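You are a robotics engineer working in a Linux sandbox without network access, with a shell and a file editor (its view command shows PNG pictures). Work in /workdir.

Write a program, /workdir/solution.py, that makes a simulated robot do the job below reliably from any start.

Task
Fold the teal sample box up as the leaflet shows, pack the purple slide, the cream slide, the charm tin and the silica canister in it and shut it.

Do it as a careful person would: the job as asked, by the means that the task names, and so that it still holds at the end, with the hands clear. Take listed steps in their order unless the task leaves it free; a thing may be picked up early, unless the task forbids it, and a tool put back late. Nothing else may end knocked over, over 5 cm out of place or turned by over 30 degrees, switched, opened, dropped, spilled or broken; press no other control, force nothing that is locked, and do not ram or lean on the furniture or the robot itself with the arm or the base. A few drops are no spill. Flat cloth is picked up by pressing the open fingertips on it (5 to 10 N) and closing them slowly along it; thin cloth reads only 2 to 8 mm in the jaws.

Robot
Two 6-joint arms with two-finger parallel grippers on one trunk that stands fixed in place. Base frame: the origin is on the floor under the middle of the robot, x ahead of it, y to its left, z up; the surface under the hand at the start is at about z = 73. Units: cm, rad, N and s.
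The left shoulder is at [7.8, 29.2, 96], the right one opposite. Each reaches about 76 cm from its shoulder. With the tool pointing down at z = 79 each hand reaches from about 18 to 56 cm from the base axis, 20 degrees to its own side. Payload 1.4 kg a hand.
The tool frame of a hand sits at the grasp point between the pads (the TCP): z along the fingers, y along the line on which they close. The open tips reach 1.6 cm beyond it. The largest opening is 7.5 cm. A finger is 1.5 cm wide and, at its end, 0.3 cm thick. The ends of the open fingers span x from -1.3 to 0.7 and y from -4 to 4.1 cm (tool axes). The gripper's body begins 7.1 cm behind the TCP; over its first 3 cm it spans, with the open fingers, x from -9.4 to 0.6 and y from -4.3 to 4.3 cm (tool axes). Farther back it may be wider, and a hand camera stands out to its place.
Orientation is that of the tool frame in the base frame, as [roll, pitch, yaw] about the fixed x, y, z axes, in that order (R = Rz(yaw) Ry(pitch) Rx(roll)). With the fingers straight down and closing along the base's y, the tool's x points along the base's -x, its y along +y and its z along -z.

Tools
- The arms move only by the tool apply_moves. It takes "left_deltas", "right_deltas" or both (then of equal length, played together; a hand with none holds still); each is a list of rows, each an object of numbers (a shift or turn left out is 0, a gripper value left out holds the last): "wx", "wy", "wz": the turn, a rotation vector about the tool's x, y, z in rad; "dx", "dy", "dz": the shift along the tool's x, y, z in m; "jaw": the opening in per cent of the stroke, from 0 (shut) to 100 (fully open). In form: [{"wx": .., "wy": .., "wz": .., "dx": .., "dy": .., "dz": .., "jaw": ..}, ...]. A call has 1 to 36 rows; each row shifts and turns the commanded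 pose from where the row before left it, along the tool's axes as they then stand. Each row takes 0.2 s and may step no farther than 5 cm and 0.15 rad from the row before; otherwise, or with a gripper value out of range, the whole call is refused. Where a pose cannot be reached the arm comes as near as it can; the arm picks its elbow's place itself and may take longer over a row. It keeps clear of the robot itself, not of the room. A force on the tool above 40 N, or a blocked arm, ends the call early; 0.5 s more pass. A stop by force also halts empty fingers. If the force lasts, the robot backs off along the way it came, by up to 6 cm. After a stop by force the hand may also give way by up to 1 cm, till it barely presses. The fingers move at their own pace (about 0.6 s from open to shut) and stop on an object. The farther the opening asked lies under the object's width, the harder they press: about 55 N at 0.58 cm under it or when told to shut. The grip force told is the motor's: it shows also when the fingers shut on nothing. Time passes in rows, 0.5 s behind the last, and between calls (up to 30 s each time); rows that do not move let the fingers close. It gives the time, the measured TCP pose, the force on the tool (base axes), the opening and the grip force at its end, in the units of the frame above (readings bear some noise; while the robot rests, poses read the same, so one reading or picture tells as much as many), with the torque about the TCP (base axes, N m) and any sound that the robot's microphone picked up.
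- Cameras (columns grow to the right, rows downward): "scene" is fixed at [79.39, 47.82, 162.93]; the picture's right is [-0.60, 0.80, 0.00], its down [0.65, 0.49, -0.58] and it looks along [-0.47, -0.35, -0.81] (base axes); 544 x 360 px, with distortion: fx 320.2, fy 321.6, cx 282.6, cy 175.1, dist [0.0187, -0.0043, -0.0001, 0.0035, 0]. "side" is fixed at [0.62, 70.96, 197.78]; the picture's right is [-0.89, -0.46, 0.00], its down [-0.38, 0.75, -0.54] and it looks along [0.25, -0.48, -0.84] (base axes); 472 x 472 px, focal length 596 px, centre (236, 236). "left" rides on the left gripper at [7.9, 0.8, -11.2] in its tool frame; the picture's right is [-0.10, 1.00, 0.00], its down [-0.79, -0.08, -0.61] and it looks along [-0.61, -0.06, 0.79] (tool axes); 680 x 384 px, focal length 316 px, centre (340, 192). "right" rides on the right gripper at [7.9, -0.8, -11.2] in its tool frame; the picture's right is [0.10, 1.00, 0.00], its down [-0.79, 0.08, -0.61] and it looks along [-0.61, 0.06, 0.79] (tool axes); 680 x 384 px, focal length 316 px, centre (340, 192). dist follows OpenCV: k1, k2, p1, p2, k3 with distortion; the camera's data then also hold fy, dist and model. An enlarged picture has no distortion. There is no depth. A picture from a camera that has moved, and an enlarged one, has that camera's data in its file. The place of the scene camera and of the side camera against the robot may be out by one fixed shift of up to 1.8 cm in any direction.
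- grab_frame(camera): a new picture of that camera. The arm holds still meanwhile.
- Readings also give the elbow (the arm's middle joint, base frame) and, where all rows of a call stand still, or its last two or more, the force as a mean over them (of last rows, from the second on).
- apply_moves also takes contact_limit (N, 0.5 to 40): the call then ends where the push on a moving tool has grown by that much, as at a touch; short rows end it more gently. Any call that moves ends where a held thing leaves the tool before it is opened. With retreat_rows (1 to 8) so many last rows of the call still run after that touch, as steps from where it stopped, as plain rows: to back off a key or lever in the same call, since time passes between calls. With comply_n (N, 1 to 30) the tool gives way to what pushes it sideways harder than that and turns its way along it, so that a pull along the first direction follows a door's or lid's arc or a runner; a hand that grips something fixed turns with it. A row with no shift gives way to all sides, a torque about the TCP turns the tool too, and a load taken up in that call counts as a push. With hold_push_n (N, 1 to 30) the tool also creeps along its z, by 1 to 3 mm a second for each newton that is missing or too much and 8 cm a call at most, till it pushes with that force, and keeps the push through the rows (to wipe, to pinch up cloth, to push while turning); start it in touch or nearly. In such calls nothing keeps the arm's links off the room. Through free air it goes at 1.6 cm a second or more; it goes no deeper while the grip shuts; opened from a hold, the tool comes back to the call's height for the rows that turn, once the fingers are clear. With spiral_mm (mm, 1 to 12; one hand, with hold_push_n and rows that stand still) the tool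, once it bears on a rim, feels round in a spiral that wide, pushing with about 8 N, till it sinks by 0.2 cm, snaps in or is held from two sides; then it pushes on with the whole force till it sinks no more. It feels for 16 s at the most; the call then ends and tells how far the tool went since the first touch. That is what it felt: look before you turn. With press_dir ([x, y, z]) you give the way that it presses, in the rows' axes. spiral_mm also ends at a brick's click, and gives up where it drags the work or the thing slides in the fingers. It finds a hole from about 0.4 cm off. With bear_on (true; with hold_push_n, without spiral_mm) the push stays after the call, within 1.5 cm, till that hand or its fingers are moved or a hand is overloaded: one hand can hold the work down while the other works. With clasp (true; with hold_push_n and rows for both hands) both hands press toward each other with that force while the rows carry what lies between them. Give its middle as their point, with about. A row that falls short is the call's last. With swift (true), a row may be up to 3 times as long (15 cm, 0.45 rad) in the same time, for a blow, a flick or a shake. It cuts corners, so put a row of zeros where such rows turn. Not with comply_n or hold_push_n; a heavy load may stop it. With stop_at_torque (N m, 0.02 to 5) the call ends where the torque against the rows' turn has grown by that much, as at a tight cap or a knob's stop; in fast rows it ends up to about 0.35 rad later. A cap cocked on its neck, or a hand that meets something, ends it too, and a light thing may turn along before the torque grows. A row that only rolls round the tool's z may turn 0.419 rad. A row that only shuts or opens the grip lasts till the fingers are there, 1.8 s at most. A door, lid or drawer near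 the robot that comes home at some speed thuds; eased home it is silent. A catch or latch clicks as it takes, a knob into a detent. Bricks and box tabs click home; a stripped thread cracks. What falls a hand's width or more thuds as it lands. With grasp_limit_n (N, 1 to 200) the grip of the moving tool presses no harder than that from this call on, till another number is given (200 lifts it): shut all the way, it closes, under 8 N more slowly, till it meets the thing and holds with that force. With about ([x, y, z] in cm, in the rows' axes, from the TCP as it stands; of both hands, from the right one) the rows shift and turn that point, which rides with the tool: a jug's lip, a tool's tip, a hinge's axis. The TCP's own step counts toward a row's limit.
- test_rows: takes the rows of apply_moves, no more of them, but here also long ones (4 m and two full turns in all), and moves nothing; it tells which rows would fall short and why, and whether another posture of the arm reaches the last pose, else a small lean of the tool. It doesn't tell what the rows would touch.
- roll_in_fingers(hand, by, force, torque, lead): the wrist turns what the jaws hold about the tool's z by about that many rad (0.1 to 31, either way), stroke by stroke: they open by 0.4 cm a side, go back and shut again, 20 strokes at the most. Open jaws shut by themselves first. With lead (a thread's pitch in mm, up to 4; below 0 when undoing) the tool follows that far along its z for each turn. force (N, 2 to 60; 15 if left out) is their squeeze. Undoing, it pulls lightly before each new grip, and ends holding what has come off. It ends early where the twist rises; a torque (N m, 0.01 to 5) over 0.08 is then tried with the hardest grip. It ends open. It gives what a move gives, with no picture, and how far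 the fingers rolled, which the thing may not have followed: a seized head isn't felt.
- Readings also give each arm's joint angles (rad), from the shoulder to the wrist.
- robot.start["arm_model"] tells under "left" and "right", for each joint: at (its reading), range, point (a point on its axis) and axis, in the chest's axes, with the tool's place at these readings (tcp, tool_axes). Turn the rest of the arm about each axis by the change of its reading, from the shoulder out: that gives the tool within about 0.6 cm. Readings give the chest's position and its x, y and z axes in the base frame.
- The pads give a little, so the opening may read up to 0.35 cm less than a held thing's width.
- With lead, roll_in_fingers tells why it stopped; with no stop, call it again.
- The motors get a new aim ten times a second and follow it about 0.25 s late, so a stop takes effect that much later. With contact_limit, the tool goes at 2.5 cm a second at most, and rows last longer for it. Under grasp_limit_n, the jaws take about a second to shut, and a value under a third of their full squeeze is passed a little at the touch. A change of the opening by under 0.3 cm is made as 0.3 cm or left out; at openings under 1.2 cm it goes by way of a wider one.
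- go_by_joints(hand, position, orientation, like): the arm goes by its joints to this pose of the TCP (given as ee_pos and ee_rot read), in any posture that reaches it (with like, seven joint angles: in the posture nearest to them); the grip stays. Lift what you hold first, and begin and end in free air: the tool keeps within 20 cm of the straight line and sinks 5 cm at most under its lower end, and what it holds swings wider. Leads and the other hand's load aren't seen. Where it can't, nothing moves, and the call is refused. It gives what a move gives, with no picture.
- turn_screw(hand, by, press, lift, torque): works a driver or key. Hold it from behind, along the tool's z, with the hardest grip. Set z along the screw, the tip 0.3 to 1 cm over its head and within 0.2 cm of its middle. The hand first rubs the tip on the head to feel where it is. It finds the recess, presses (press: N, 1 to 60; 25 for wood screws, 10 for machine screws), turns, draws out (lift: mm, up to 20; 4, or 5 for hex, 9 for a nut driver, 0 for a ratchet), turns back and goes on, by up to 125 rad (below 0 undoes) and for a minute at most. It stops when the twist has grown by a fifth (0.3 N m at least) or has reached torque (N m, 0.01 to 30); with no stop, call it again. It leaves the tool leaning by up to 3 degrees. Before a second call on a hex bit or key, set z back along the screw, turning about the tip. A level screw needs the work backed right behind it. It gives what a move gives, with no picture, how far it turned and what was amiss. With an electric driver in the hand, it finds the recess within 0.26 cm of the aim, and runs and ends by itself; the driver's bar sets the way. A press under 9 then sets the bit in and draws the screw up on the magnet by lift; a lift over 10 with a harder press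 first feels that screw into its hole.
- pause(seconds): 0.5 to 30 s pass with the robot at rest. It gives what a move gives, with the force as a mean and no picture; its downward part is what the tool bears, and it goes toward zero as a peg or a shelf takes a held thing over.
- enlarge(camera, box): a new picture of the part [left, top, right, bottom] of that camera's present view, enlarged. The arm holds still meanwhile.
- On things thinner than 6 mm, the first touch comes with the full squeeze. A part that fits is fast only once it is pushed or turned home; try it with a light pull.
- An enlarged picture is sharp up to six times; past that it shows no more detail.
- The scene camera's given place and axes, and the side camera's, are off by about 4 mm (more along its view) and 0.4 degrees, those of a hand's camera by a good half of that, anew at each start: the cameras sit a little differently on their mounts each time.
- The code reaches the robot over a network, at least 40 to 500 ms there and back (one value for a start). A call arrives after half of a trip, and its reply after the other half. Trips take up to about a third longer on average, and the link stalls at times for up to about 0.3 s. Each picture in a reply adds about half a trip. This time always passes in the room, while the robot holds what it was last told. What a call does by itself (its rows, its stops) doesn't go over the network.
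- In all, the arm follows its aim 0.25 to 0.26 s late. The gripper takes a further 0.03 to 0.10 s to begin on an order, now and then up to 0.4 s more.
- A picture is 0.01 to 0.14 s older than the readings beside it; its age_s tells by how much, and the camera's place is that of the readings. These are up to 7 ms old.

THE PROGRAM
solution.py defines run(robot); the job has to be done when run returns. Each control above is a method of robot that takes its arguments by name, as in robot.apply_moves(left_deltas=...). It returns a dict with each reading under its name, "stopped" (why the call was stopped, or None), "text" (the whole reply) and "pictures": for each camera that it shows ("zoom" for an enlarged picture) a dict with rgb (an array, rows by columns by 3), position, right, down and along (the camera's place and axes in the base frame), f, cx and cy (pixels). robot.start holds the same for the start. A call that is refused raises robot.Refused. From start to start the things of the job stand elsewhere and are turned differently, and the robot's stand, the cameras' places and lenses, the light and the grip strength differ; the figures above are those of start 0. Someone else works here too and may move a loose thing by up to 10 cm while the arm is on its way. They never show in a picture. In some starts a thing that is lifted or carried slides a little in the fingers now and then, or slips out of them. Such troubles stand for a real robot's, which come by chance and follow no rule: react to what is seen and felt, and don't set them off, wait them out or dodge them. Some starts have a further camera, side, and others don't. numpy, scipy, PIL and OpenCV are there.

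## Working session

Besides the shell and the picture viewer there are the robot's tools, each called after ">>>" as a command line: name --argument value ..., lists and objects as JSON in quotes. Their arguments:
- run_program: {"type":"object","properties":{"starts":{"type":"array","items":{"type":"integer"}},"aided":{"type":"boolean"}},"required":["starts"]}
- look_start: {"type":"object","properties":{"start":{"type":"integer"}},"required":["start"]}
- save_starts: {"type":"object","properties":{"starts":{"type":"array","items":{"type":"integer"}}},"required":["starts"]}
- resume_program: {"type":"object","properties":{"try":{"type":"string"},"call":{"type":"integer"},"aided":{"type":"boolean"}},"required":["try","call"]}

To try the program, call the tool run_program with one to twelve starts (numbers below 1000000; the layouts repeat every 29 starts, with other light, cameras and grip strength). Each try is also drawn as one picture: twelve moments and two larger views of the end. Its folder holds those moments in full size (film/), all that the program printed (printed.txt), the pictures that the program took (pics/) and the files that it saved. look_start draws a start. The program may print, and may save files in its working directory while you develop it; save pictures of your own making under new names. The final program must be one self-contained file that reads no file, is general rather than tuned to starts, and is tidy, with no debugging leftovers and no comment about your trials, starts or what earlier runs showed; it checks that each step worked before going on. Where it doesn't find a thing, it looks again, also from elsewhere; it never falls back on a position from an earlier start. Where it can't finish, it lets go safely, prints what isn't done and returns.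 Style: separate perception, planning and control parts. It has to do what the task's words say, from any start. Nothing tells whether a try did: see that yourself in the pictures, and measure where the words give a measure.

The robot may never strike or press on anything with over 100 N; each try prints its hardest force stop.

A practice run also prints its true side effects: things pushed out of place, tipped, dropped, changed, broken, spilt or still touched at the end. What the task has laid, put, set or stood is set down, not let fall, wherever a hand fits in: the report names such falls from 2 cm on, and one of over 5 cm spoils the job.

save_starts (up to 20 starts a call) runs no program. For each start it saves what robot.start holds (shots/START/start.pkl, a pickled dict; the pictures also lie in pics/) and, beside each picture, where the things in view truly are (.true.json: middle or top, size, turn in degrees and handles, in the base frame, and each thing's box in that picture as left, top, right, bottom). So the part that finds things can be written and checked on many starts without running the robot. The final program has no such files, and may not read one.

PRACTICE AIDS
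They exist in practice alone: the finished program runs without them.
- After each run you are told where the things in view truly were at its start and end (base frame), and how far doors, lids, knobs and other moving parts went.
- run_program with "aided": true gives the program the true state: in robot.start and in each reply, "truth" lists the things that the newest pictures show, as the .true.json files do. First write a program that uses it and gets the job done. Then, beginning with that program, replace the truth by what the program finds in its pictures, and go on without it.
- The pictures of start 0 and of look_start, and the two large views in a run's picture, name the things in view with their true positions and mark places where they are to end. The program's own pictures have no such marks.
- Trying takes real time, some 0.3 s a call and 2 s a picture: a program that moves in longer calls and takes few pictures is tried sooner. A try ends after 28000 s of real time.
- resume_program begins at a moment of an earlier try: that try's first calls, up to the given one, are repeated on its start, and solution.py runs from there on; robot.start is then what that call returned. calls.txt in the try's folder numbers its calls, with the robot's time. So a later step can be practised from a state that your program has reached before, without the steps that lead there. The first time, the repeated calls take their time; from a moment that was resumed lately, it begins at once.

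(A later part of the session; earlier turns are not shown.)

```bash
cd /workdir && cat src/a_geometry.py src/c_planning.py
```

```text
"""Folds the teal sample box, packs the four samples into it and shuts it.

Parts: geometry (frames, the box, the arms), perception, planning, control and the task itself.
Lengths are in cm, forces in N; angles are in degrees except for joint angles and rotation vectors.
"""
import itertools
import math
import re
from dataclasses import dataclass, replace

import cv2
import numpy as np
from scipy.spatial.transform import Rotation

HANDS = ("left", "right")
TABLE = 73.0
EX, EY, EZ = np.eye(3)


class Unfinished(Exception):
    """A step could not be brought to its end."""


def other(hand):
    return HANDS[1 - HANDS.index(hand)]


# ======================================================================================================
# Geometry: frames
# ======================================================================================================

def unit(v):
    v = np.asarray(v, float)
    return v / np.linalg.norm(v, axis=-1, keepdims=True)


def sin(degrees):
    return np.sin(np.radians(degrees))


def cos(degrees):
    return np.cos(np.radians(degrees))


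def wrapped(degrees):
    return (degrees + 180) % 360 - 180


def turned(vector):
    """Rotation matrix of a rotation vector."""
    return cv2.Rodrigues(np.array(vector, float))[0]


def turn_vector(R):
    return Rotation.from_matrix(R).as_rotvec()


def rotation(axis, degrees):
    return turned(unit(axis) * math.radians(degrees))


def pose(position=(0, 0, 0), R=np.eye(3)):
    T = np.eye(4)
    T[:3, :3], T[:3, 3] = R, position
    return T


def inverse(T):
    return pose(-T[:3, :3].T @ T[:3, 3], T[:3, :3].T)


def moved(T, points):
    return np.asarray(points, float) @ T[:3, :3].T + T[:3, 3]


def swung(point, axis, degrees):
    """The motion that turns things about a line."""
    R = rotation(axis, degrees)
    return pose(point - R @ point, R)


def shifted(T, by):
    return pose(T[:3, 3] + by, T[:3, :3])


def between(A, B, share):
    turn = turn_vector(A[:3, :3].T @ B[:3, :3])
    return pose(A[:3, 3] + (B[:3, 3] - A[:3, 3]) * share, A[:3, :3] @ turned(turn * share))


def gap(A, B):
    """Distance and angle (rad) between two poses."""
    return np.linalg.norm(B[:3, 3] - A[:3, 3]), np.linalg.norm(turn_vector(A[:3, :3].T @ B[:3, :3]))


def flat_pose(x, y, yaw):
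    return pose((x, y, TABLE), rotation(EZ, yaw))


def heading(v):
    return math.degrees(math.atan2(v[1], v[0]))


def toward(degrees):
    return np.array([cos(degrees), sin(degrees), 0.0])


def tool_axes(z, x):
    """Orientation with the fingers along z and the camera's side as near to x as can be."""
    z = unit(z)
    x = unit(x - z * (z @ x))
    return np.stack([x, np.cross(z, x), z], 1)


def tool_pose(point, R, at):
    """Pose of the tool whose own point `at` lies on `point`."""
    return pose(point - R @ at, R)


# ======================================================================================================
# Geometry: the box. Its frame lies under the middle of the base, x along the front wall, y to the lid.
# ======================================================================================================

CARD = 0.25
WALL = 5.9
HALF_LENGTH, HALF_WIDTH = 10.65, 7.65


@dataclass
class Panel:
    """A panel of the flat blank; it folds up about `axis` through `hinge`, which lie on its parent."""
    parent: str
    hinge: tuple
    axis: tuple
    outline: np.ndarray


def blank_panels():
    def symmetric(*half):
        return np.array([*half, *((-x, y) for x, y in reversed(half))])

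    def mirrored(points, sx, sy=1):
        return (np.array(points) * (sx, sy))[::sx * sy]

    panels = {
        "base": Panel("", (0, 0), (0, 0), symmetric((10.65, -7.65), (10.65, 7.65))),
        "front": Panel("base", (0, -7.65), (-1, 0), symmetric((10.75, -13.575), (10.75, -8.2), (10.65, -7.65))),
        "top": Panel("front", (0, -13.575), (-1, 0), symmetric((10.38, -14.225), (10.38, -13.575))),
        "inner": Panel("top", (0, -14.225), (-1, 0), symmetric(
            (4.15, -19.83), (4.35, -20.1), (7.35, -20.1), (7.55, -19.83), (10.08, -19.83), (10.38, -14.225))),
        "back": Panel("base", (0, 7.65), (1, 0), symmetric((10.65, 7.65), (10.65, 13.575))),
        "lid": Panel("back", (0, 13.575), (1, 0), symmetric((10.21, 13.575), (10.21, 27.87))),
        "flap": Panel("lid", (0, 27.87), (1, 0), symmetric((9.7, 27.87), (8.45, 32.87))),
    }
    side = [(10.65, -7.33), (16.56, -7.33), (16.56, 7.33), (10.65, 7.33)]
    ear = [(10.93, 7.33), (16.38, 7.33), (16.38, 11.3), (15.38, 13.27), (10.93, 13.27)]
    wing = [(10.21, 14.25), (11.2, 14.45), (12.2, 15.1), (13.2, 16.25), (14.2, 17.8), (15.22, 19.8),
            (15.22, 25.2), (10.21, 27.2)]
    for s, sign in ((1, "+"), (-1, "-")):
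        panels["side" + sign] = Panel("base", (10.65 * s, 0), (0, -s), mirrored(side, s))
        panels["front ear" + sign] = Panel("side" + sign, (13.65 * s, -7.33), (-1, 0), mirrored(ear, s, -1))
        panels["back ear" + sign] = Panel("side" + sign, (13.65 * s, 7.33), (1, 0), mirrored(ear, s))
        panels["wing" + sign] = Panel("lid", (10.21 * s, 22.0), (0, -s), mirrored(wing, s))
    return panels


PANELS = blank_panels()
CREASES = [name for name in PANELS if name != "base"]


def creases_under(name):
    """The creases that move a panel, its own first."""
    return [] if name == "base" else [name] + creases_under(PANELS[name].parent)


def edge_samples(outline, step):
    """Points along a polygon, and the direction of the edge at each."""
    points, directions = [], []
    for a, b in zip(outline, np.roll(outline, -1, 0)):
        count = int(np.linalg.norm(b - a) / step)
        points += [a + (b - a) * (i + 0.5) / count for i in range(count)]
        directions += [unit(b - a)] * count
    return np.array(points), np.array(directions)


def surface_samples(outline):
    low, high = outline.min(0), outline.max(0)
    grid = itertools.product(np.arange(low[0] + 1, high[0], 1.8), np.arange(low[1] + 1, high[1], 1.8))
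    contour = outline.astype(np.float32)
    inside = [p for p in grid if cv2.pointPolygonTest(contour, p, False) > 0]
    return np.vstack([outline, edge_samples(outline, 0.8)[0], np.reshape(inside, (-1, 2))])


def lifted(points, z):
    return np.c_[points, np.full(len(points), z)]


SURFACES = {name: lifted(surface_samples(panel.outline), CARD / 2) for name, panel in PANELS.items()}


class Box:
    """The box at one moment: where it lies and how far each crease is folded."""

    def __init__(self, place, angles=None):
        self.place = place
        self.angles = {name: 0.0 for name in CREASES} | (angles or {})
        self.frames = {"base": place}
        for name in CREASES:
            panel = PANELS[name]
            fold = swung(np.array([*panel.hinge, CARD / 2]), (*panel.axis, 0), self.angles[name])
            self.frames[name] = self.frames[panel.parent] @ fold

    def folded(self, angles):
        return Box(self.place, self.angles | angles)

    def point(self, x, y, z=0.0, on="base"):
        return moved(self.frames[on], (x, y, z))

    def direction(self, v, on="base"):
        return self.frames[on][:3, :3] @ v

    def crease(self, name):
        """A point on a crease and its axis."""
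        panel = PANELS[name]
        return self.point(*panel.hinge, CARD / 2, panel.parent), self.direction((*panel.axis, 0), panel.parent)

    def fold_axes(self, name):
        """A point on a crease, its axis, the way the unfolded panel points, and the parent's inner normal."""
        point, axis = self.crease(name)
        up = self.direction(EZ, PANELS[name].parent)
        return point, axis, np.cross(up, axis), up

    def cloud(self, without=()):
        return np.vstack([moved(self.frames[name], SURFACES[name]) for name in PANELS if name not in without])


# ======================================================================================================
# Geometry: the arms
# ======================================================================================================

FINGER_TIP = 1.6
FULL_OPENING = 7.5
MOTOR_GIVE = 1 / np.array([80, 80, 80, 10, 10, 10])  # rad per N m, seen in the readings
LINK_GIVE = np.radians([0, 0.05, 0.1, 0.6, 0.6, 0.3])  # rad per N m, hidden from the readings


def about(axis, angles):
    """Rotation matrices about the x, y or z axis (0, 1, 2) for an array of angles (rad)."""
    R = np.zeros(np.shape(angles) + (3, 3))
    i, j = (axis + 1) % 3, (axis + 2) % 3
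    R[..., axis, axis] = 1
    R[..., i, i] = R[..., j, j] = np.cos(angles)
    R[..., j, i] = np.sin(angles)
    R[..., i, j] = -np.sin(angles)
    return R


class Kinematics:
    """An arm in closed form: a swivel, three pitch joints in one plane, a wrist yaw and a roll.

    Joint values count from the stretched, level arm. All methods take arrays of joints or poses too.
    """

    def __init__(self, start, hand):
        model = start["arm_model"][hand]
        used = [i for i, (low, high) in enumerate(model["range"]) if high > low]
        chest = pose(start["chest position"], np.array(start["chest axes"]).T)
        points = moved(chest, np.array(model["point"])[used])
        axes = unit(np.array(model["axis"])[used] @ chest[:3, :3].T)
        tool = chest @ pose(model["tcp"], Rotation.from_matrix(np.array(model["tool_axes"]).T).as_matrix())

        wrist = points[5] + axes[5] * ((points[4] - points[5]) @ axes[5])
        self.foot = points[0] * (1, 1, 0)
        swivel = math.radians(heading(wrist - self.foot))
        plane = (np.array([*points[1:4], wrist]) - self.foot) @ about(2, swivel)
        self.shoulder = plane[0] * (1, 0, 1)
        links = np.diff(plane, axis=0)
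        self.lengths = np.hypot(links[:, 0], links[:, 2])
        pitches = np.arctan2(-links[:, 2], links[:, 0])
        R = about(2, swivel) @ about(1, pitches[2])
        fingers = tool[:3, 2] @ R
        yaw = math.atan2(fingers[1], fingers[0])
        self.flange = inverse(pose(wrist, R @ about(2, yaw))) @ tool

        joints = np.array([swivel, *np.diff(pitches, prepend=0), yaw, 0])
        signs = np.sign((self.chain(joints)[2] * axes).sum(1))
        travel = np.array(model["range"])[used] - np.array(model["at"])[used, None]
        self.low, self.high = np.sort(joints[:, None] + signs[:, None] * travel, axis=1).T

    def chain(self, q):
        """The tool's pose, a point on each joint's axis, and the axes."""
        swivel = about(2, q[..., 0])
        points = [self.foot + 0 * swivel[..., 0], self.foot + swivel @ self.shoulder]
        for length, pitch in zip(self.lengths, np.moveaxis(np.cumsum(q[..., 1:4], -1), -1, 0)):
            link = swivel @ about(1, pitch)
            points.append(points[-1] + length * link[..., 0])
        T = np.zeros(q.shape[:-1] + (4, 4))
        T[..., :3, :3] = link @ about(2, q[..., 4]) @ about(0, q[..., 5])
        T[..., :3, 3], T[..., 3, 3] = points[-1], 1
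        axes = [swivel[..., 2], *[swivel[..., 1]] * 3, link[..., 2], T[..., :3, 0]]
        return T @ self.flange, np.stack(points + points[-1:], -2), np.stack(axes, -2)

    def tool(self, q):
        return self.chain(q)[0]

    def solve(self, T):
        """Joints for a pose, and the margin (rad) to the nearest limit: below zero it is out of reach."""
        T = T @ inverse(self.flange)
        wrist = T[..., :3, 3] - self.foot
        swivel = np.arctan2(wrist[..., 1], wrist[..., 0])
        R = about(2, -swivel) @ T[..., :3, :3]
        pitch = np.arctan2(-R[..., 2, 0], R[..., 0, 0])
        yaw = np.arcsin(np.clip(R[..., 1, 0], -1, 1))
        rest = about(2, -yaw) @ about(1, -pitch) @ R
        roll = np.arctan2(rest[..., 2, 1], rest[..., 1, 1])
        upper, fore, hand = self.lengths
        out = np.hypot(wrist[..., 0], wrist[..., 1]) - self.shoulder[0] - hand * np.cos(pitch)
        up = wrist[..., 2] - self.shoulder[2] + hand * np.sin(pitch)
        span = np.hypot(out, up)
        elbow = np.arccos(np.clip((span ** 2 - upper ** 2 - fore ** 2) / (2 * upper * fore), -1, 1))
        shoulder = np.arctan2(-up, out) - np.arctan2(fore * np.sin(elbow), upper + fore * np.cos(elbow))
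        q = np.stack([swivel, shoulder, elbow, pitch - shoulder - elbow, yaw, roll], -1)
        middle = (self.low + self.high) / 2
        q = (q - middle + np.pi) % (2 * np.pi) - np.pi + middle
        margin = np.minimum(q - self.low, self.high - q).min(-1)
        return q, np.minimum(margin, (upper + fore - 0.5 - span) / 8)

    def jacobian(self, q, point):
        """Motion of a point that rides on the tool (3 rows) and turn of the tool (3 rows), per joint."""
        _, points, axes = self.chain(q)
        return np.vstack([np.cross(axes, point - points).T, axes.T])

    def torques(self, q, at, force):
        """Joint torques (N m) of a force at a point given in the tool's frame."""
        T, points, axes = self.chain(q)
        point = (T[..., :3, :3] @ np.asarray(at, float)[..., None])[..., 0] + T[..., :3, 3]
        moments = np.cross(point[..., None, :] - points, np.asarray(force, float)[..., None, :])
        return (moments * axes).sum(-1) / 100

    def sag(self, q):
        """How far the gripper's weight bends the links."""
        return LINK_GIVE * self.torques(q, (-4.4, 0, -10), -9 * EZ)


# ======================================================================================================
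# Planning: strokes of a hand, and how well they fit
# ======================================================================================================

MOST_LAG = np.array([0.16, 0.16, 0.16, 0.2, 0.2, 0.2])  # rad; a joint that lags much more counts as blocked
FULL_GRIP = 200


@dataclass
class Aim:
    """A waypoint: the tool's true pose, and the force that it is to exert there with its point `at`."""
    pose: np.ndarray
    opening: float
    box: Box = None  # the shape of the box by then
    push: np.ndarray = (0, 0, 0)
    at: np.ndarray = (0, 0, FINGER_TIP)
    pace: float = 1.0  # cm a row on the way there
    wait: int = 0  # still rows once there
    grip: float = FULL_GRIP
    feel: bool = False  # whether to check there if the push was right


@dataclass
class Stroke:
    """The waypoints of one hand from free air to free air; its fingers may touch the named panels."""
    hand: str
    aims: list
    touches: tuple = ()
    merit: float = 0.0
    joints: np.ndarray = None


def commanded_joints(belief, hand, aims):
    """The joint commands that bring the soft, miscalibrated arm to the aims, their least margin,
    and by what factor the hardest push is more than the arm can give."""
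    arm = belief.arms[hand]
    joints, margin = arm.solve(np.array([aim.pose for aim in aims]))
    torques = arm.torques(joints, [aim.at for aim in aims], [aim.push for aim in aims])
    strain = np.maximum(1, (abs(torques) * MOTOR_GIVE / MOST_LAG).max(1, keepdims=True))
    torques /= strain
    joints = joints - belief.joint_errors(hand, joints - belief[hand, "offset"]) + torques * (MOTOR_GIVE + LINK_GIVE)
    if margin.min() < 0 or abs(np.diff(joints, axis=0)).max(initial=0) > 1.6:
< truncated lines 387-529 >
...**held),
                    aim(span, angle / 2, 0, **held), aim(span, angle, 0, wait=wait, **held),
                    aim(wide - 0.5, angle, wide, press=press / 3, wait=1, pace=2.5),
                    aim(wide, angle - 4, wide, height=1, pace=2), aim(wide, 10, wide, height=1.5, pace=2.5)]

        aims = [aim(wide, 0, wide, height=4), *pinch(25, 12, 20, 3), *pinch(17, 8, swing, 3),
                aim(wide, 5, wide, height=5, pace=2.5)]
        yield Stroke(hand, aims, touched_with(name), merit=(swing - 32) / 20 - abs(lean) / 200)


def touched_with(name):
    return (*creases_under(name), "base", *children(name))


def children(name):
    return [child for child in CREASES if name in creases_under(child)[1:]]


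def rest_angle(folded_to):
    """Where a crease springs back to from this angle."""
    return 0.56 * folded_to


def crease_moment(name, angle, rest):
    """What it takes (N cm) to bend a crease to this angle from where it rests."""
    panel = PANELS[name]
    springy = max(15, 0.75 * rest)
    return FOLDING_MOMENT * np.ptp(panel.outline @ panel.axis) * np.clip((angle - rest) / springy, 0, 1)


def sweeping_strokes(box, name, places, end, outermost=None, depth=1.6, tilts=(20, 10, 0)):
    """Folds a raised panel over with the pad of the trailing finger, and eases it back.

    Where more panels follow, the pad slides under the outermost one like a ramp, so that they do not buckle.
    """
    point, axis, out, up = box.fold_axes(name)
    outermost = outermost or name
    edge = box.crease(outermost)[0] + panel_width(outermost) * np.cross(box.direction(EZ, outermost), axis) - point
    width, first = math.hypot(edge @ out, edge @ up), math.degrees(math.atan2(edge @ up, edge @ out))
    for hand, along, tilt, lean, flip in itertools.product(HANDS, places, tilts, (-30, -15, 0, 15, 30), (1, -1)):
        R = rotation(axis, -tilt) @ leaning(up, out, axis, lean, flip)
        tip = np.array([lowest_corner(R), np.sign(R[:, 1] @ out) * FULL_OPENING / 2, FINGER_TIP])
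        down = -up * cos(tilt) - out * sin(tilt)

        def aim(angle, rest, aside=np.zeros(3), **more):
            radial, normal = out * cos(angle) + up * sin(angle), up * cos(angle) - out * sin(angle)
            if angle < 90 - tilt:
                offset, lever = (width - 0.2) * radial + min(depth, (width * sin(angle) - 0.1) / cos(tilt)) * down, width
            else:
                offset, lever = (width - depth) * radial - CARD / 2 * normal, width - depth
            push = normal * crease_moment(name, angle, rest) / lever - 1.5 * up * (width * sin(angle) < 1.2)
            return Aim(tool_pose(point + along * axis + offset + aside, R, tip), FULL_OPENING,
                       box.folded({name: angle}), push, tip, **more)

        rest = rest_angle(end)
        ready = aim(first, first, (1.4 + 1.6 * sin(tilt)) * out)
        aims = [raised(ready, 5), ready]
        aims += [aim(angle, first, pace=0.7, feel=angle > 60) for angle in first + (end - first) * np.linspace(0, 1, 11) ** 1.3]
        aims += [aim(end, first, feel=True, wait=2)]
        aims += [aim(angle, rest) for angle in np.linspace(end, rest - 14, 6)[1:]]
        aims += [aim(rest - 14, rest, -(depth + 0.5) * down, pace=2)]
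        aims += [raised(aims[-1], 3)]
        yield Stroke(hand, aims, touched_with(name), merit=(tilt - tilts[0]) / 60 - abs(lean) / 300)


SHUT_FINGERS = np.array([(x, side * (0.3 + 0.32 * back), FINGER_TIP - back) for back in np.arange(0, 7, 0.25)
                         for x in np.linspace(0.5, -1.3 - 0.93 * back, 4) for side in (1, -1)])
TIP = np.array([0, 0, FINGER_TIP])


def touching(box, name, R, spot, rest, off=0.0, **more):
    """The aim at which the shut fingers, their tip over a spot (x, y) of a panel, meet its outer face."""
    frame, panel = box.frames[name], PANELS[name]
    local = (SHUT_FINGERS - TIP) @ R.T @ frame[:3, :3] + (*spot, 0)
    over = ((local[:, :2] > panel.outline.min(0)) & (local[:, :2] < panel.outline.max(0))).all(1)
    first = np.argmax(np.where(over, local[:, 2], -9))
    lever = np.cross(local[first] - (*panel.hinge, 0), EZ) @ (*panel.axis, 0)
    push = frame[:3, 2] * crease_moment(name, box.angles[name], rest) / max(lever, 2)
    tip = moved(frame, (*spot, -local[first, 2] - off))
    return Aim(tool_pose(tip, R, TIP), 0, box, push, SHUT_FINGERS[first], **more)


def raised(aim, by, **changes):
    return replace(aim, **dict(pose=shifted(aim.pose, by * EZ), push=np.zeros(3), wait=0, pace=2, feel=False) | changes)


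def ear_strokes(box, name, end):
    """Carries an ear round its upright crease, then stands its side wall up again.

    The fingers meet the ear low and far out: a push high up would tip the wall in and jam the ear on the floor.
    """
    side, first = PANELS[name].parent, box.angles[name]
    box = box.folded({side: 84})
    point, axis, out, inward = box.fold_axes(name)
    sx, sy = np.sign(PANELS[name].hinge)
    for hand, lean, overhang, facing in itertools.product(HANDS, (18, 27, 36), (-15, -5, 5, 15, 25), (50, 75, 100, 125)):
        fingers = -EZ - out * math.tan(math.radians(lean)) - inward * (1, 1, 0) * math.tan(math.radians(overhang))
        R = tool_axes(fingers, rotation(axis, facing) @ inward)

        def on_ear(angle, rest, **more):
            height, radius = (np.interp(angle, (40, 100), ends) for ends in ((1.7, 3.0), (4.5, 4.2)))
            spot = sx * (HALF_LENGTH + height), sy * (7.33 + radius)
            return touching(box.folded({name: angle}), name, R, spot, rest, **more)

        def on_side(angle, **more):
            return touching(box.folded({side: angle, name: rest}), side, R, (sx * 14.8, sy * 4.5), 80, **more)

        rest = rest_angle(end)
        ready = on_ear(first, first, off=1.8)
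        aims = [raised(ready, 6), ready]
        aims += [on_ear(angle, first, pace=0.7, feel=angle > 60) for angle in np.linspace(first, end, 9)]
        aims += [on_ear(end, first, feel=True, wait=2)]
        aims += [on_ear(angle, rest) for angle in np.linspace(end, rest - 25, 5)[1:]]
        ready = on_side(66, off=0.7)
        aims += [raised(aims[-1], 4.5), raised(ready, 3.2), ready, on_side(100, pace=0.7, wait=1), on_side(72, off=0.5, pace=0.5)]
        aims += [raised(aims[-1], 4)]
        contact = moved(inverse(aims[3].box.frames[name]) @ aims[3].pose, aims[3].at)
        tipping = (abs(contact[0]) - HALF_LENGTH) / (abs(contact[1]) - 7.33)
        yield Stroke(hand, aims, (side, *children(side)), merit=-2 * max(0, tipping - 0.4) - abs(facing - 75) / 200 - abs(overhang + 5) / 150)


def righting_strokes(box, side):
    """Stands a side wall up that leans outward."""
    point, axis, out, up = box.fold_axes(side)
    for hand, along, tilt, lean, flip in itertools.product(HANDS, (-3, 0, 3), (20, 10, 0), (-25, 0, 25), (1, -1)):
        R = rotation(axis, -tilt) @ leaning(up, out, axis, lean, flip)

        def aim(angle, **more):
            return touching(box.folded({side: angle}), side, R, (np.sign(PANELS[side].hinge[0]) * 14.8, along), 80, **more)

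        ready = aim(box.angles[side] - 5, off=1)
        aims = [raised(ready, 4), ready, aim(90, pace=0.7), aim(101, pace=0.7, wait=1), aim(75, off=0.5, pace=0.5)]
        yield Stroke(hand, aims + [raised(aims[-1], 4)], (side, *children(side)),
                     merit=tilt / 100 - abs(lean) / 200)


FRONT = ("front", "top", "inner")


def rolling_strokes(box, places):
    """Raises the front wall, rolls the inner wall over the ears and pinches both till the tabs are home."""
    point, axis, out, up = box.fold_axes("front")
    first = np.array([box.angles[name] for name in FRONT])
    free_edge, inset = -14.225 - panel_width("inner"), 1.5
    for hand, along, lean, flip in itertools.product(HANDS, places, (-15, 0, 15), (1, -1)):
        upright = leaning(up, out, axis, lean, flip)
        leading = -np.sign(upright[:, 1] @ out)

        def aim(angles, tilt, push=0.0, pull=0.0, opening=None, aside=np.zeros(3), **more):
            """The leading finger meets the inner wall near its free edge; the other backs the front wall."""
            shape = box.folded(dict(zip(FRONT, angles)))
            R, slope = rotation(axis, -tilt) @ upright, sum(angles)
            target = shape.point(-along, free_edge + inset, 0, "inner")
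            if slope < 108 - tilt:
                edge = shape.point(-along, free_edge + 0.2, 0, "inner")
                down = -up * cos(tilt - 18) - out * sin(tilt - 18)
                target = edge + down * min(inset, (edge[2] - TABLE - 0.3) / cos(tilt - 18))
            if opening is None:
                opening = (shape.point(0, -13, 0, "front") - target) @ out / cos(tilt)
            at = np.array([lowest_corner(R), leading * (opening / 2 + 0.3 * (slope < 180 - tilt)), FINGER_TIP])
            force = push * shape.direction(EZ, "inner") * (1 if slope < 185 else EZ) - pull * out
            return Aim(tool_pose(target + aside, R, at), opening, shape, force, at, **more)

        ready = aim(first, 42, opening=0, aside=2 * out)
        aims = [raised(ready, 4), ready]
        aims += [aim((front, first[1] + 6 * share, first[2] + 6 * share), 42, 1.2 * share, opening=0)
                 for front, share in zip(np.linspace(first[0], 93, 5), np.linspace(0, 1, 5))]
        aims += [aim((93, 22, 12), 35, 2.5, 0.5, 0), aim((93, 38, 13), 28, 2.5, 0.5, 2),
                 aim((93, 54, 13), 20, 2.6, 0.7, 5), aim((93, 70, 13), 14, 2.8, 1, 6.2)]
        aims += [aim((91, 80, inner), tilt, 5, 1.5, pace=0.6, feel=True) for inner, tilt in ((18, 10), (30, 6), (45, 3))]
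        shut = box.folded(dict.fromkeys(FRONT, 90))

        def astride(height, opening, press=0, **more):
            at = np.array([lowest_corner(upright), -leading * opening / 2, FINGER_TIP])
            target = box.point(-along, -HALF_WIDTH - CARD / 2, CARD + height)
            return Aim(tool_pose(target, upright, at), opening, shut, -press * up, at * (1, 0, 1), **more)

        aims += [astride(1.5, 3.9, 7, pace=0.6), astride(0, 3.6, 9, pace=0.6, wait=1), astride(0.3, 3.6, wait=1),
                 replace(astride(0.3, 0.9, wait=8, grip=25), opening=0), astride(0.3, 1.0, wait=1)]
        aims += [replace(aims[-1], opening=3.5, wait=3)]
        aims += [raised(aims[-1], 7)]
        yield Stroke(hand, aims, (*FRONT, "base"), merit=-abs(lean) / 100 - abs(along) / 30)


def holding_strokes(box, hand, spots, press=20):
    """Pins the box down with both fingertips."""
    for (x, y), bearing, lean, flip in itertools.product(spots, range(0, 360, 30), (15, 30), (1, -1)):
        R = tool_axes(-EZ * cos(lean) - toward(bearing) * sin(lean), flip * toward(bearing))
        tip = np.array([lowest_corner(R), 0, FINGER_TIP])

        def aim(height, press=0, **more):
            return Aim(tool_pose(box.point(x, y, CARD + height), R, tip), 6, box, -press * EZ, tip, **more)

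        yield Stroke(hand, [aim(8), aim(0.8, pace=2), aim(0, press / 3, pace=0.6), aim(0, press, wait=1)],
                     ("base", "front", "back", "lid"))


LID = ("back", "lid", "flap", "wing+", "wing-")


def hoisting_strokes(box):
    """Raises back wall and lid off the table by a wing, which swivels between the fingers."""
    point, axis, out, up = box.fold_axes("back")
    for hand, sign, inward, flip, last in itertools.product(HANDS, "+-", (14, 8), (1, -1), (12, 0)):
        wing, lean = "wing" + sign, inward * np.sign(PANELS["wing" + sign].hinge[0]) * -1
        spot = np.sign(PANELS[wing].hinge[0]) * 12.9, 21.0, CARD / 2

        def aim(angle, rest, opening, **more):
            load = np.clip((angle - rest) / 20, 0, 1)
            shape = box.folded({"back": angle, "lid": 12 * load, wing: 106})
            R = rotation(axis, angle / 55 * last) @ rotation(out, lean) @ tool_axes(-up, flip * out)
            at = np.array([-0.3, 0, 0.7])
            return Aim(tool_pose(shape.point(*spot, wing), R, at), opening, shape,
                       shape.direction(EZ, "lid") * 1.2 * load, at, **more)

        ready, rest = aim(box.angles["back"], 90, 3.5, pace=1.5), 22
        aims = [raised(ready, 6), ready, replace(ready, opening=0, wait=6, grip=6)]
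        aims += [aim(angle, 0, 0, grip=6, pace=1.5) for angle in np.linspace(box.angles["back"], 55, 6)[1:]]
        aims += [aim(angle, 90, 0, grip=6, pace=1.5) for angle in np.linspace(55, rest, 3)[1:]]
        free = aim(rest, 90, 3.5, wait=3)
        aims += [free, replace(free, pose=free.pose @ pose(-7 * EZ), wait=0, pace=2)]
        yield Stroke(hand, aims, (wing, "lid"), merit=last / 100 + inward / 40)


def shutting_strokes(box, end=180):
    """Pushes the lid over from behind and presses it home."""
    point, axis, out, up = box.fold_axes("back")
    first = box.angles["back"] + box.angles["lid"]
    for hand, along, lean, flip in itertools.product(HANDS, (-4, 0, 4), (-35, -20, 0, 20, 35), (1, -1)):
        def aim(angle, **more):
            lid = max(angle - 90, np.interp(angle, (first, first + 25), (box.angles["lid"], 10)))
            R = rotation(axis, -np.interp(angle, (20, 90, 180), (52, 38, 25))) @ leaning(up, out, axis, lean, flip)
            shape = box.folded({"back": angle - lid, "lid": lid})
            choices = (touching(shape, "lid", R, (along, y), 0, **more) for y in np.arange(np.interp(angle, (40, 80, 140), (25, 23, 19.5)), 28, 0.25))
            return max(choices, key=lambda aim: min(moved(aim.pose, TIP)[2], TABLE + 0.4))

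        ready = aim(first)
        ready = replace(ready, pose=shifted(ready.pose, 3 * out), push=np.zeros(3))
        aims = [raised(ready, 5), ready] + [aim(angle, pace=1.2) for angle in first + (min(end, 140) - first) * np.linspace(0, 1, 10) ** 1.3]
        if end < 180:
            aims += [aim(angle, pace=1.5) for angle in np.linspace(end, 45, 4)[1:]] + [aim(45, off=3)]
            yield Stroke(hand, aims + [raised(aims[-1], 6)], LID, merit=-abs(lean) / 100 - abs(along) / 30)
            continue
        aims += [aim(angle, pace=0.6) for angle in np.linspace(140, 180, 9)[1:]]
        aims += [replace(aims[-1], push=-10 * up, wait=2)]
        yield Stroke(hand, aims + [raised(aims[-1], 0.5, pace=0.5), raised(aims[-1], 6)], LID, merit=-abs(lean) / 100 - abs(along) / 30)


def rim_holding_strokes(box, hand, press=12):
    """Pins the box down by the top of its front wall, leaning out of the lid's way."""
    point, axis, out, up = box.fold_axes("front")
    for along, tilt, lean, flip in itertools.product((-5, 0, 5), (30, 40), (-20, 0, 20), (1, -1)):
        R = rotation(axis, -tilt) @ leaning(up, out, axis, lean, 0 * flip + 1)
        R = tool_axes(R[:, 2], flip * out)
        tip = np.array([lowest_corner(R), 0, FINGER_TIP])

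        def aim(height, press=0, **more):
            return Aim(tool_pose(box.point(along, -HALF_WIDTH + 0.1, WALL + CARD + height), R, tip), 5, box, -press * EZ, tip, **more)

        yield Stroke(hand, [aim(6), aim(0.8, pace=2), aim(0, press / 3, pace=0.6), aim(0, press, wait=1)], (*FRONT, "base"))
```

```bash
cd /workdir && sed -n 40,192p src/c_planning.py
```

```text
    torques = arm.torques(joints, [aim.at for aim in aims], [aim.push for aim in aims])
    strain = np.maximum(1, (abs(torques) * MOTOR_GIVE / MOST_LAG).max(1, keepdims=True))
    torques /= strain
    joints = joints - belief.joint_errors(hand, joints - belief[hand, "offset"]) + torques * (MOTOR_GIVE + LINK_GIVE)
    if margin.min() < 0 or abs(np.diff(joints, axis=0)).max(initial=0) > 1.6:
        return joints, -1, strain.max()
    return joints, arm.solve(arm.tool(joints))[1].min(), strain.max()


def finger_distance(points, opening):
    """Lower bound of the distance from points in the tool's frame to the wedge-shaped fingers."""
    x, y, back = points[:, 0], abs(points[:, 1]) - opening / 2, FINGER_TIP - points[:, 2]
    return np.max([-y, (y - 0.3 - 0.32 * back) * 0.95, x - 0.7, (-1.3 - 0.93 * back - x) * 0.73, -back, back - 9], 0)


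def body_distance(points):
    def to_block(centre, half):
        return np.linalg.norm(np.maximum(abs(points - centre) - half, 0), axis=1)

    return np.minimum(to_block((-4.4, 0, -13.1), (5, 4.5, 6)), to_block((5, 0, -13), (5.5, 2.4, 2.6)))


BODY_CORNERS = np.array([*itertools.product((0.6, -9.4), (-4.5, 4.5), (-7.1, -19)),
                         *itertools.product((10.5,), (-2.4, 2.4), (-10.4, -15.6))])


def hand_points(aim):
    """Points on the surface of the hand at an aim."""
    fingers = [(x, side * (aim.opening / 2 + y), FINGER_TIP - back) for side in (1, -1) for back in np.arange(9)
               for x in np.linspace(0.7, -1.3 - 0.93 * back, 2 + back // 2) for y in (0, 0.3 + 0.32 * back)]
    body = itertools.product(np.linspace(0.6, -9.4, 4), np.linspace(-4.5, 4.5, 4), np.linspace(-7.1, -19, 5))
    camera = itertools.product((3, 6, 8.5, 10.5), (-2.4, 0, 2.4), (-10.4, -13, -15.6))
    return moved(aim.pose, [*fingers, *body, *camera])


def hand_room(stroke, points):
    """Least room between a hand along its stroke and some points."""
    local = [(moved(inverse(aim.pose), points), aim.opening) for aim in stroke.aims]
    return min(min(finger_distance(p, opening).min(), body_distance(p).min()) for p, opening in local)


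def clearance(stroke, obstacles):
    """Least room (cm) between the hand and all that it is not to touch."""
    room = 9.0
    for aim in stroke.aims:
        to_tool = inverse(aim.pose)
        others = moved(to_tool, np.vstack([aim.box.cloud(without=stroke.touches), obstacles]))
        everything = np.vstack([others, moved(to_tool, aim.box.cloud())])
        room = min(room, finger_distance(others, aim.opening).min() + 0.8, body_distance(everything).min() - 0.3,
                   moved(aim.pose, BODY_CORNERS)[:, 2].min() - TABLE - 0.5, 9 * (moved(aim.pose, TIP)[2] - TABLE + 0.3))
    return room


LINK_RADII = np.repeat([6.4, 6.4, 3.5], 5)


def link_points(arm, joints):
    """Points along the forearm, the wrist and the hand."""
    _, points, axes = arm.chain(joints)
    ends = np.concatenate([points[:, 2:5], points[:, 4:5] + 14 * axes[:, 5:]], 1)
    shares = np.linspace(0, 1, 5)[:, None]
    return (ends[:, :3, None] + np.diff(ends, axis=1)[:, :, None] * shares).reshape(len(joints), -1, 3)


def trunk_room(arm, joints):
    points = link_points(arm, joints)
    return (np.hypot(np.maximum(points[..., 0] - 18, 0), np.maximum(points[..., 2] - 87, 0)) - LINK_RADII * 0.8).min()


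def arm_room(belief, first, second):
    a, b = (link_points(belief.arms[stroke.hand], stroke.joints).reshape(-1, len(LINK_RADII), 1, 3)
            for stroke in (first, second))
    distances = np.linalg.norm(a[:, None] - b.swapaxes(1, 2), axis=-1)
    return (distances - LINK_RADII - LINK_RADII[:, None]).min()


def comfort(room, enough):
    """Zero where there is room enough, falling to -1 where there is none."""
    return -max(0.0, 1 - room / enough) ** 2


def ranked(belief, strokes, obstacles, keep=40):
    """The strokes that can be made, best first."""
    reachable = []
    for stroke in strokes:
        stroke.joints, margin, strain = commanded_joints(belief, stroke.hand, stroke.aims)
        if margin > 0.03:
            stroke.merit -= 4 * (strain - 1)
            stroke.merit += comfort(margin, 0.2) + comfort(trunk_room(belief.arms[stroke.hand], stroke.joints), 3)
            reachable.append(stroke)
    clear = []
    for stroke in sorted(reachable, key=lambda stroke: -stroke.merit):
        room = clearance(stroke, obstacles)
        if room > 0:
            stroke.merit += comfort(room, 1.5)
            clear.append(stroke)
        if len(clear) == keep:
            break
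    return sorted(clear, key=lambda stroke: -stroke.merit)


# ======================================================================================================
# Planning: the ways to fold
# ======================================================================================================

FOLDING_MOMENT = 0.55  # N cm for each cm of a crease's length


def panel_width(name):
    """How far the free edge lies from the crease, across the panel's middle."""
    panel = PANELS[name]
    reaches = (panel.outline - panel.hinge) @ np.array([-panel.axis[1], panel.axis[0]])
    return reaches[0 if name == "inner" else reaches.argmax()]


def lowest_corner(R):
    """The tool's x of that corner of a fingertip which hangs lowest."""
    return 0.3 if R[2, 0] < 0 else -1.2


def leaning(up, out, axis, lean, flip):
    """Fingers down, closing across the crease, and leaning along it."""
    return rotation(out, lean) @ tool_axes(-up, flip * axis)


def lifting_strokes(box, name, places):
    """Raises a flat panel a little: one finger presses beside the crease, the other grips the free edge.

    The first pinch has only the card's thickness to hold on to; the second gets under the raised edge.
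    """
    point, axis, out, up = box.fold_axes(name)
    span = panel_width(name) + 1.0
    wide = span + 0.6
    for hand, along, lean, flip, swing in itertools.product(HANDS, places, (-28, -15, 0, 15, 28), (1, -1), (32, 28)):
        R = leaning(up, out, axis, lean, flip)
        outer = np.sign(R[:, 1] @ out)
        foot = point + along * axis - 1.0 * out + CARD / 2 * up

        def aim(width, angle, opening, height=0.0, press=0, share=0.0, **more):
            tip = np.array([lowest_corner(R), -outer * width / 2, FINGER_TIP])
            return Aim(tool_pose(foot + height * up, rotation(axis, angle) @ R, tip), opening,
                       box.folded({name: max(angle, 0)}), -press * up, tip + outer * share * width * EY, **more)

        def pinch(press, grip, angle, wait):
            held = dict(press=press, grip=grip)
            return [aim(wide, -2, wide, height=0.3, pace=1.5), aim(wide, -2, wide, press=press / 2, share=0.5),
                    aim(wide, -2, wide, press=press, share=0.3, wait=1, pace=1.5),
                    aim(span, -2, 0, share=0.3, wait=7, **held), aim(span, 5, 0, **held),
                    aim(span, angle / 2, 0, **held), aim(span, angle, 0, wait=wait, **held),
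                    aim(wide - 0.5, angle, wide, press=press / 3, wait=1, pace=2.5),
                    aim(wide, angle - 4, wide, height=1, pace=2), aim(wide, 10, wide, height=1.5, pace=2.5)]

        aims = [aim(wide, 0, wide, height=4), *pinch(25, 12, 20, 3), *pinch(17, 8, swing, 3),
```

```bash
cd /workdir && cat src/d_control.py src/e_task.py dev/y1.py
```

```text
# ======================================================================================================
# Control
# ======================================================================================================

MOST_ROWS = 36
TRAVEL_HEIGHT = TABLE + 14


def row_between(A, B):
    step = inverse(A) @ B
    values = (*step[:3, 3] / 100, *turn_vector(step[:3, :3]))
    return dict(zip(("dx", "dy", "dz", "wx", "wy", "wz"), map(float, values)))


def legs(starts, goals, pace):
    """For each hand the poses from its start to its goal, in as many even steps as the slowest needs."""
    gaps = [gap(starts[hand], goals[hand]) for hand in goals]
    count = max(math.ceil(max(distance / pace, angle / min(0.145, 0.04 * pace), 1)) for distance, angle in gaps)
    return [{hand: between(starts[hand], goals[hand], (i + 1) / count) for hand in goals} for i in range(count)]


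class Stopped(Exception):
    """A move ended early."""


class Arms:
    """Turns aims into rows, and keeps track of what is commanded and what is read."""

    def __init__(self, robot, belief):
        self.robot, self.belief = robot, belief
        self.grips = dict.fromkeys(HANDS, FULL_GRIP)
        self.carrying = dict.fromkeys(HANDS, False)
        self.take(robot.start)
        self.commands = dict(self.poses)
        self.told_openings = dict(self.openings)

    def take(self, reading):
        self.reading = reading
        self.poses = {hand: pose(reading[hand + "_ee_pos"],
                                 Rotation.from_euler("xyz", reading[hand + "_ee_rot"]).as_matrix()) for hand in HANDS}
        self.joints = {hand: self.belief.arms[hand].solve(self.poses[hand])[0] for hand in HANDS}
        self.openings = {hand: reading[hand + "_gripper_width"] for hand in HANDS}

    def tool(self, hand):
        """Where the tool truly is."""
        return self.belief.arms[hand].tool(self.belief.actual(hand, self.joints[hand]))

    def view(self, camera):
        picture = self.robot.grab_frame(camera=camera)["pictures"][camera]
        return View(camera, picture, self.joints, self.openings)

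    def trailing(self, hand, aim):
        """How far the tool trails an aim along its push, and how far one more newton would bring it."""
        arm, way = self.belief.arms[hand], unit(aim.push)
        joints = self.belief.actual(hand, self.joints[hand])
        levers = arm.torques(joints, aim.at, way)
        tool = arm.tool(joints - LINK_GIVE * arm.torques(joints, aim.at, aim.push))
        return (moved(aim.pose, aim.at) - moved(tool, aim.at)) @ way, 100 * levers ** 2 @ (MOTOR_GIVE + LINK_GIVE)

    def follow(self, hand, aims):
        """Takes the aims in turn; at those that are felt, the push is fitted to what the card needs."""
        extra, batch = 0.0, []
        for aim in aims:
            if not (aim.feel and np.any(aim.push)):
                batch.append(aim)
            else:
                planned = np.linalg.norm(aim.push)
                aim = replace(aim, push=max(planned + extra, 0.1) * unit(aim.push))
                self.pass_through({hand: batch + [aim]})
                lag, give = self.trailing(hand, aim)
                extra, batch = np.clip(extra + 0.7 * lag / give, -0.8 * planned, 8), []
        if batch:
            self.pass_through({hand: batch})

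    def pass_through(self, aims):
        """Takes the hands through equally long lists of aims, in step; the first hand's set pace and grip."""
        goals = {hand: self.belief.arms[hand].tool(commanded_joints(self.belief, hand, aims[hand])[0]) for hand in aims}
        for grip, leading in itertools.groupby(enumerate(next(iter(aims.values()))), lambda item: item[1].grip):
            path, last = [], self.commands
            for i, aim in leading:
                goal, openings = {hand: goals[hand][i] for hand in aims}, {hand: aims[hand][i].opening for hand in aims}
                path += [(poses, openings) for poses in legs(last, goal, aim.pace) + [goal] * aim.wait]
                last = goal
            self.play(path, grip)

    def play(self, path, grip):
        """Plays a path of (poses, openings). Card that slides out of the fingers does not end it.

        A stop makes both arms go slack, so a hand that holds the box down has to lean on it anew.
        """
        while path:
            wanted = dict(self.commands)
            why = self.send(path[:MOST_ROWS], grip)
            if not why:
                path = path[MOST_ROWS:]
                continue
            row = re.search(r"row (\d+)", why)
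            if "left the tool" not in why or not row or any(self.carrying[hand] for hand in path[0][0]):
                raise Stopped(why)
            path = path[min(int(row.group(1)), len(path) - 1):]
            for goals in ({hand: wanted[hand] for hand in HANDS if hand not in path[0][0]}, path[0][0]):
                if goals:
                    self.send([(poses, self.told_openings | path[0][1]) for poses in legs(self.commands, goals, 3)], None)

    def send(self, path, grip):
        """One call of the robot; returns why it ended early, if it did."""
        arguments = {}
        for hand in path[0][0]:
            rows = arguments[hand + "_deltas"] = []
            for poses, openings in path:
                rows.append(row_between(self.commands[hand], poses[hand]))
                if len(rows) == 1 or openings[hand] != self.told_openings[hand]:
                    rows[-1]["jaw"] = float(np.clip(100 * openings[hand] / FULL_OPENING, 0, 100))
                self.commands[hand], self.told_openings[hand] = poses[hand], openings[hand]
            if grip not in (None, self.grips[hand]):
                arguments["grasp_limit_n"] = self.grips[hand] = grip
        self.take(self.robot.apply_moves(**arguments))
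        why = self.reading["stopped"] or ("out of reach" if "out of reach" in self.reading["text"] else None)
        if why:
            self.commands = dict(self.poses)
        return why

    def route(self, hand, start, goal):
        """Free-air poses to a goal: up, across with the joints turning evenly, and down."""
        arm, ends = self.belief.arms[hand], []
        for end in (start, goal):
            rises = [shifted(end, max(0, height - end[2, 3]) * EZ) for height in TRAVEL_HEIGHT - np.arange(8)]
            ends.append(next((T for T in rises if arm.solve(T)[1] > 0.02), end))
        first, last = (arm.solve(end)[0] for end in ends)
        count = max(1, math.ceil(abs(last - first).max() / 0.3))
        return [*arm.tool(np.linspace(first, last, count + 1)), goal]

    def travel(self, hand, aim):
        aims = [Aim(T, aim.opening, pace=3.5, grip=aim.grip) for T in self.route(hand, self.tool(hand), aim.pose)]
        self.follow(hand, aims[:-1] + [replace(aim, pace=2.5, wait=2)])
        distance, angle = gap(self.commands[hand], self.poses[hand])
        if distance > 0.6 or angle > 0.025:
            self.commands[hand] = self.poses[hand]
            self.follow(hand, [replace(aim, wait=2)])

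    def allows(self, paths):
        """Asks the robot whether the hands can take these poses, one hand after the other."""
        total = sum(len(path) for path in paths.values())
        rows, done = {}, 0
        for hand, path in paths.items():
            poses = [self.commands[hand], *path]
            moves = [row_between(a, b) for a, b in zip(poses, poses[1:])]
            rows[hand + "_deltas"] = [{"dx": 0.0}] * done + moves + [{"dx": 0.0}] * (total - done - len(moves))
            done += len(moves)
        reply = self.robot.test_rows(**rows)
        return not any("fall short" in key for key in reply)


# ======================================================================================================
# The task
# ======================================================================================================

PARKED = {hand: pose((30, 36 * s, 96), tool_axes(-EZ, -EX)) for hand, s in zip(HANDS, (1, -1))}


class Job:
    def __init__(self, robot):
        self.belief = Belief(robot.start)
        self.arms = Arms(robot, self.belief)
        self.obstacles = np.zeros((0, 3))

    @property
    def box(self):
        return self.belief.box

    def look(self, camera):
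        return self.belief.update(self.arms.view(camera))

    def park(self, hand):
        if gap(self.arms.tool(hand), PARKED[hand])[0] > 3:
            self.arms.travel(hand, Aim(PARKED[hand], self.arms.told_openings[hand]))

    def path(self, stroke, most, back=True):
        """The poses of a stroke, with the way there and back, thinned out."""
        hand = stroke.hand
        there = self.arms.route(hand, self.arms.tool(hand), stroke.aims[0].pose)[:-1]
        home = self.arms.route(hand, stroke.aims[-1].pose, PARKED[hand]) if back else []
        aims = [Aim(T, 0) for T in there] + stroke.aims + [Aim(T, 0) for T in home]
        poses = self.belief.arms[hand].tool(commanded_joints(self.belief, hand, aims)[0])
        return list(poses[np.unique(np.linspace(0, len(poses) - 1, most).round().astype(int))])

    def choose(self, strokes):
        for stroke in ranked(self.belief, strokes, self.obstacles)[:8]:
            self.park(other(stroke.hand))
            if self.arms.allows({stroke.hand: self.path(stroke, 30)}):
                return stroke
        raise Unfinished("no way to reach")

    def choose_held(self, strokes, holding):
        """A stroke, and a hold of the other hand that leaves room for it."""
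        box, pairs = self.box, []
        strokes = ranked(self.belief, strokes, self.obstacles, 20)
        for hand in {stroke.hand for stroke in strokes}:
            holds = ranked(self.belief, holding(box, other(hand)), self.obstacles, 150)
            for stroke in (stroke for stroke in strokes if stroke.hand == hand and holds):
                swept = np.vstack([aim.box.cloud(without=holds[0].touches) for aim in stroke.aims[::3]])
                for hold in holds:
                    pressing = replace(hold, joints=hold.joints[-1:])
                    room = arm_room(self.belief, stroke, pressing)
                    if room > -1:
                        lever = np.linalg.norm(hold.aims[-1].pose[:2, 3] - stroke.aims[2].pose[:2, 3])
                        pairs.append((stroke.merit + hold.merit + comfort(room, 7) - lever / 100, stroke, hold, swept))
        for hand in HANDS:
            self.park(hand)
        tried = 0
        for merit, stroke, hold, swept in sorted(pairs, key=lambda pair: -pair[0]):
            if (clearance(replace(hold, aims=hold.aims[-1:]), swept) > 0.4
                    and hand_room(stroke, hand_points(hold.aims[-1])) > 2):
                if self.arms.allows({hold.hand: self.path(hold, 8, False), stroke.hand: self.path(stroke, 28)}):
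                    return stroke, hold
                tried += 1
                if tried > 25:
                    break
        raise Unfinished("no way to reach with both hands")

    def begin(self, stroke, planned_at):
        """Takes a hand to its stroke, looks once more, and returns the aims moved to where the box is."""
        self.arms.travel(stroke.hand, stroke.aims[0])
        self.look(stroke.hand)
        change = self.box.place @ inverse(planned_at)
        return [replace(aim, pose=change @ aim.pose, push=change[:3, :3] @ aim.push) for aim in stroke.aims]

    def make(self, strokes):
        place = self.box.place
        stroke = self.choose(strokes)
        self.arms.follow(stroke.hand, self.begin(stroke, place))
        return stroke

    def make_held(self, strokes, holding):
        place = self.box.place
        stroke, hold = self.choose_held(strokes, holding)
        pinning = self.begin(hold, place)
        self.arms.follow(hold.hand, pinning)
        self.arms.follow(stroke.hand, self.begin(stroke, place))
        self.park(stroke.hand)
        self.arms.follow(hold.hand, pinning[-2::-1])
        return stroke, hold
SP=lambda box,h: holding_strokes(box,h,[(x,y) for x in(-5,0,5) for y in(11,16,21)])
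FL=lambda box,h: holding_strokes(box,h,[(x,y) for x in(-4,0,4) for y in(-3,0)],14)
MUTE|={*FRONT,'side+','side-','front ear+','front ear-'}
def held_steps(j,strokes,holding,names):
    place=j.box.place; st,ho=j.choose_held(strokes,holding); print(desc(st,j.box),'|',desc(ho,j.box))
    pin=j.begin(ho,place); j.arms.follow(ho.hand,pin); aims=j.begin(st,place)
    for i,a in enumerate(aims):
        j.arms.follow(st.hand,[a]); j.arms.view('scene'); t=j.spy.angles(); print(i,*[round(a.box.angles[n]) for n in names[:2]],'|',*[round(t[n]) for n in names],end=' ;; ')
    print(); j.park(st.hand); j.arms.follow(ho.hand,pin[-2::-1]); j.park(ho.hand); j.sync()
def run(robot):
    j=devjob(robot,'/workdir/runs/068_start4/ck_ears.pkl')
    held_steps(j,hoisting_strokes(j.box),FL,['back','lid','wing+','wing-','flap']); j.ck('hoisted')
    held_steps(j,shutting_strokes(j.box),rim_holding_strokes,['back','lid','wing+','wing-','flap']); j.ck('shut')
```

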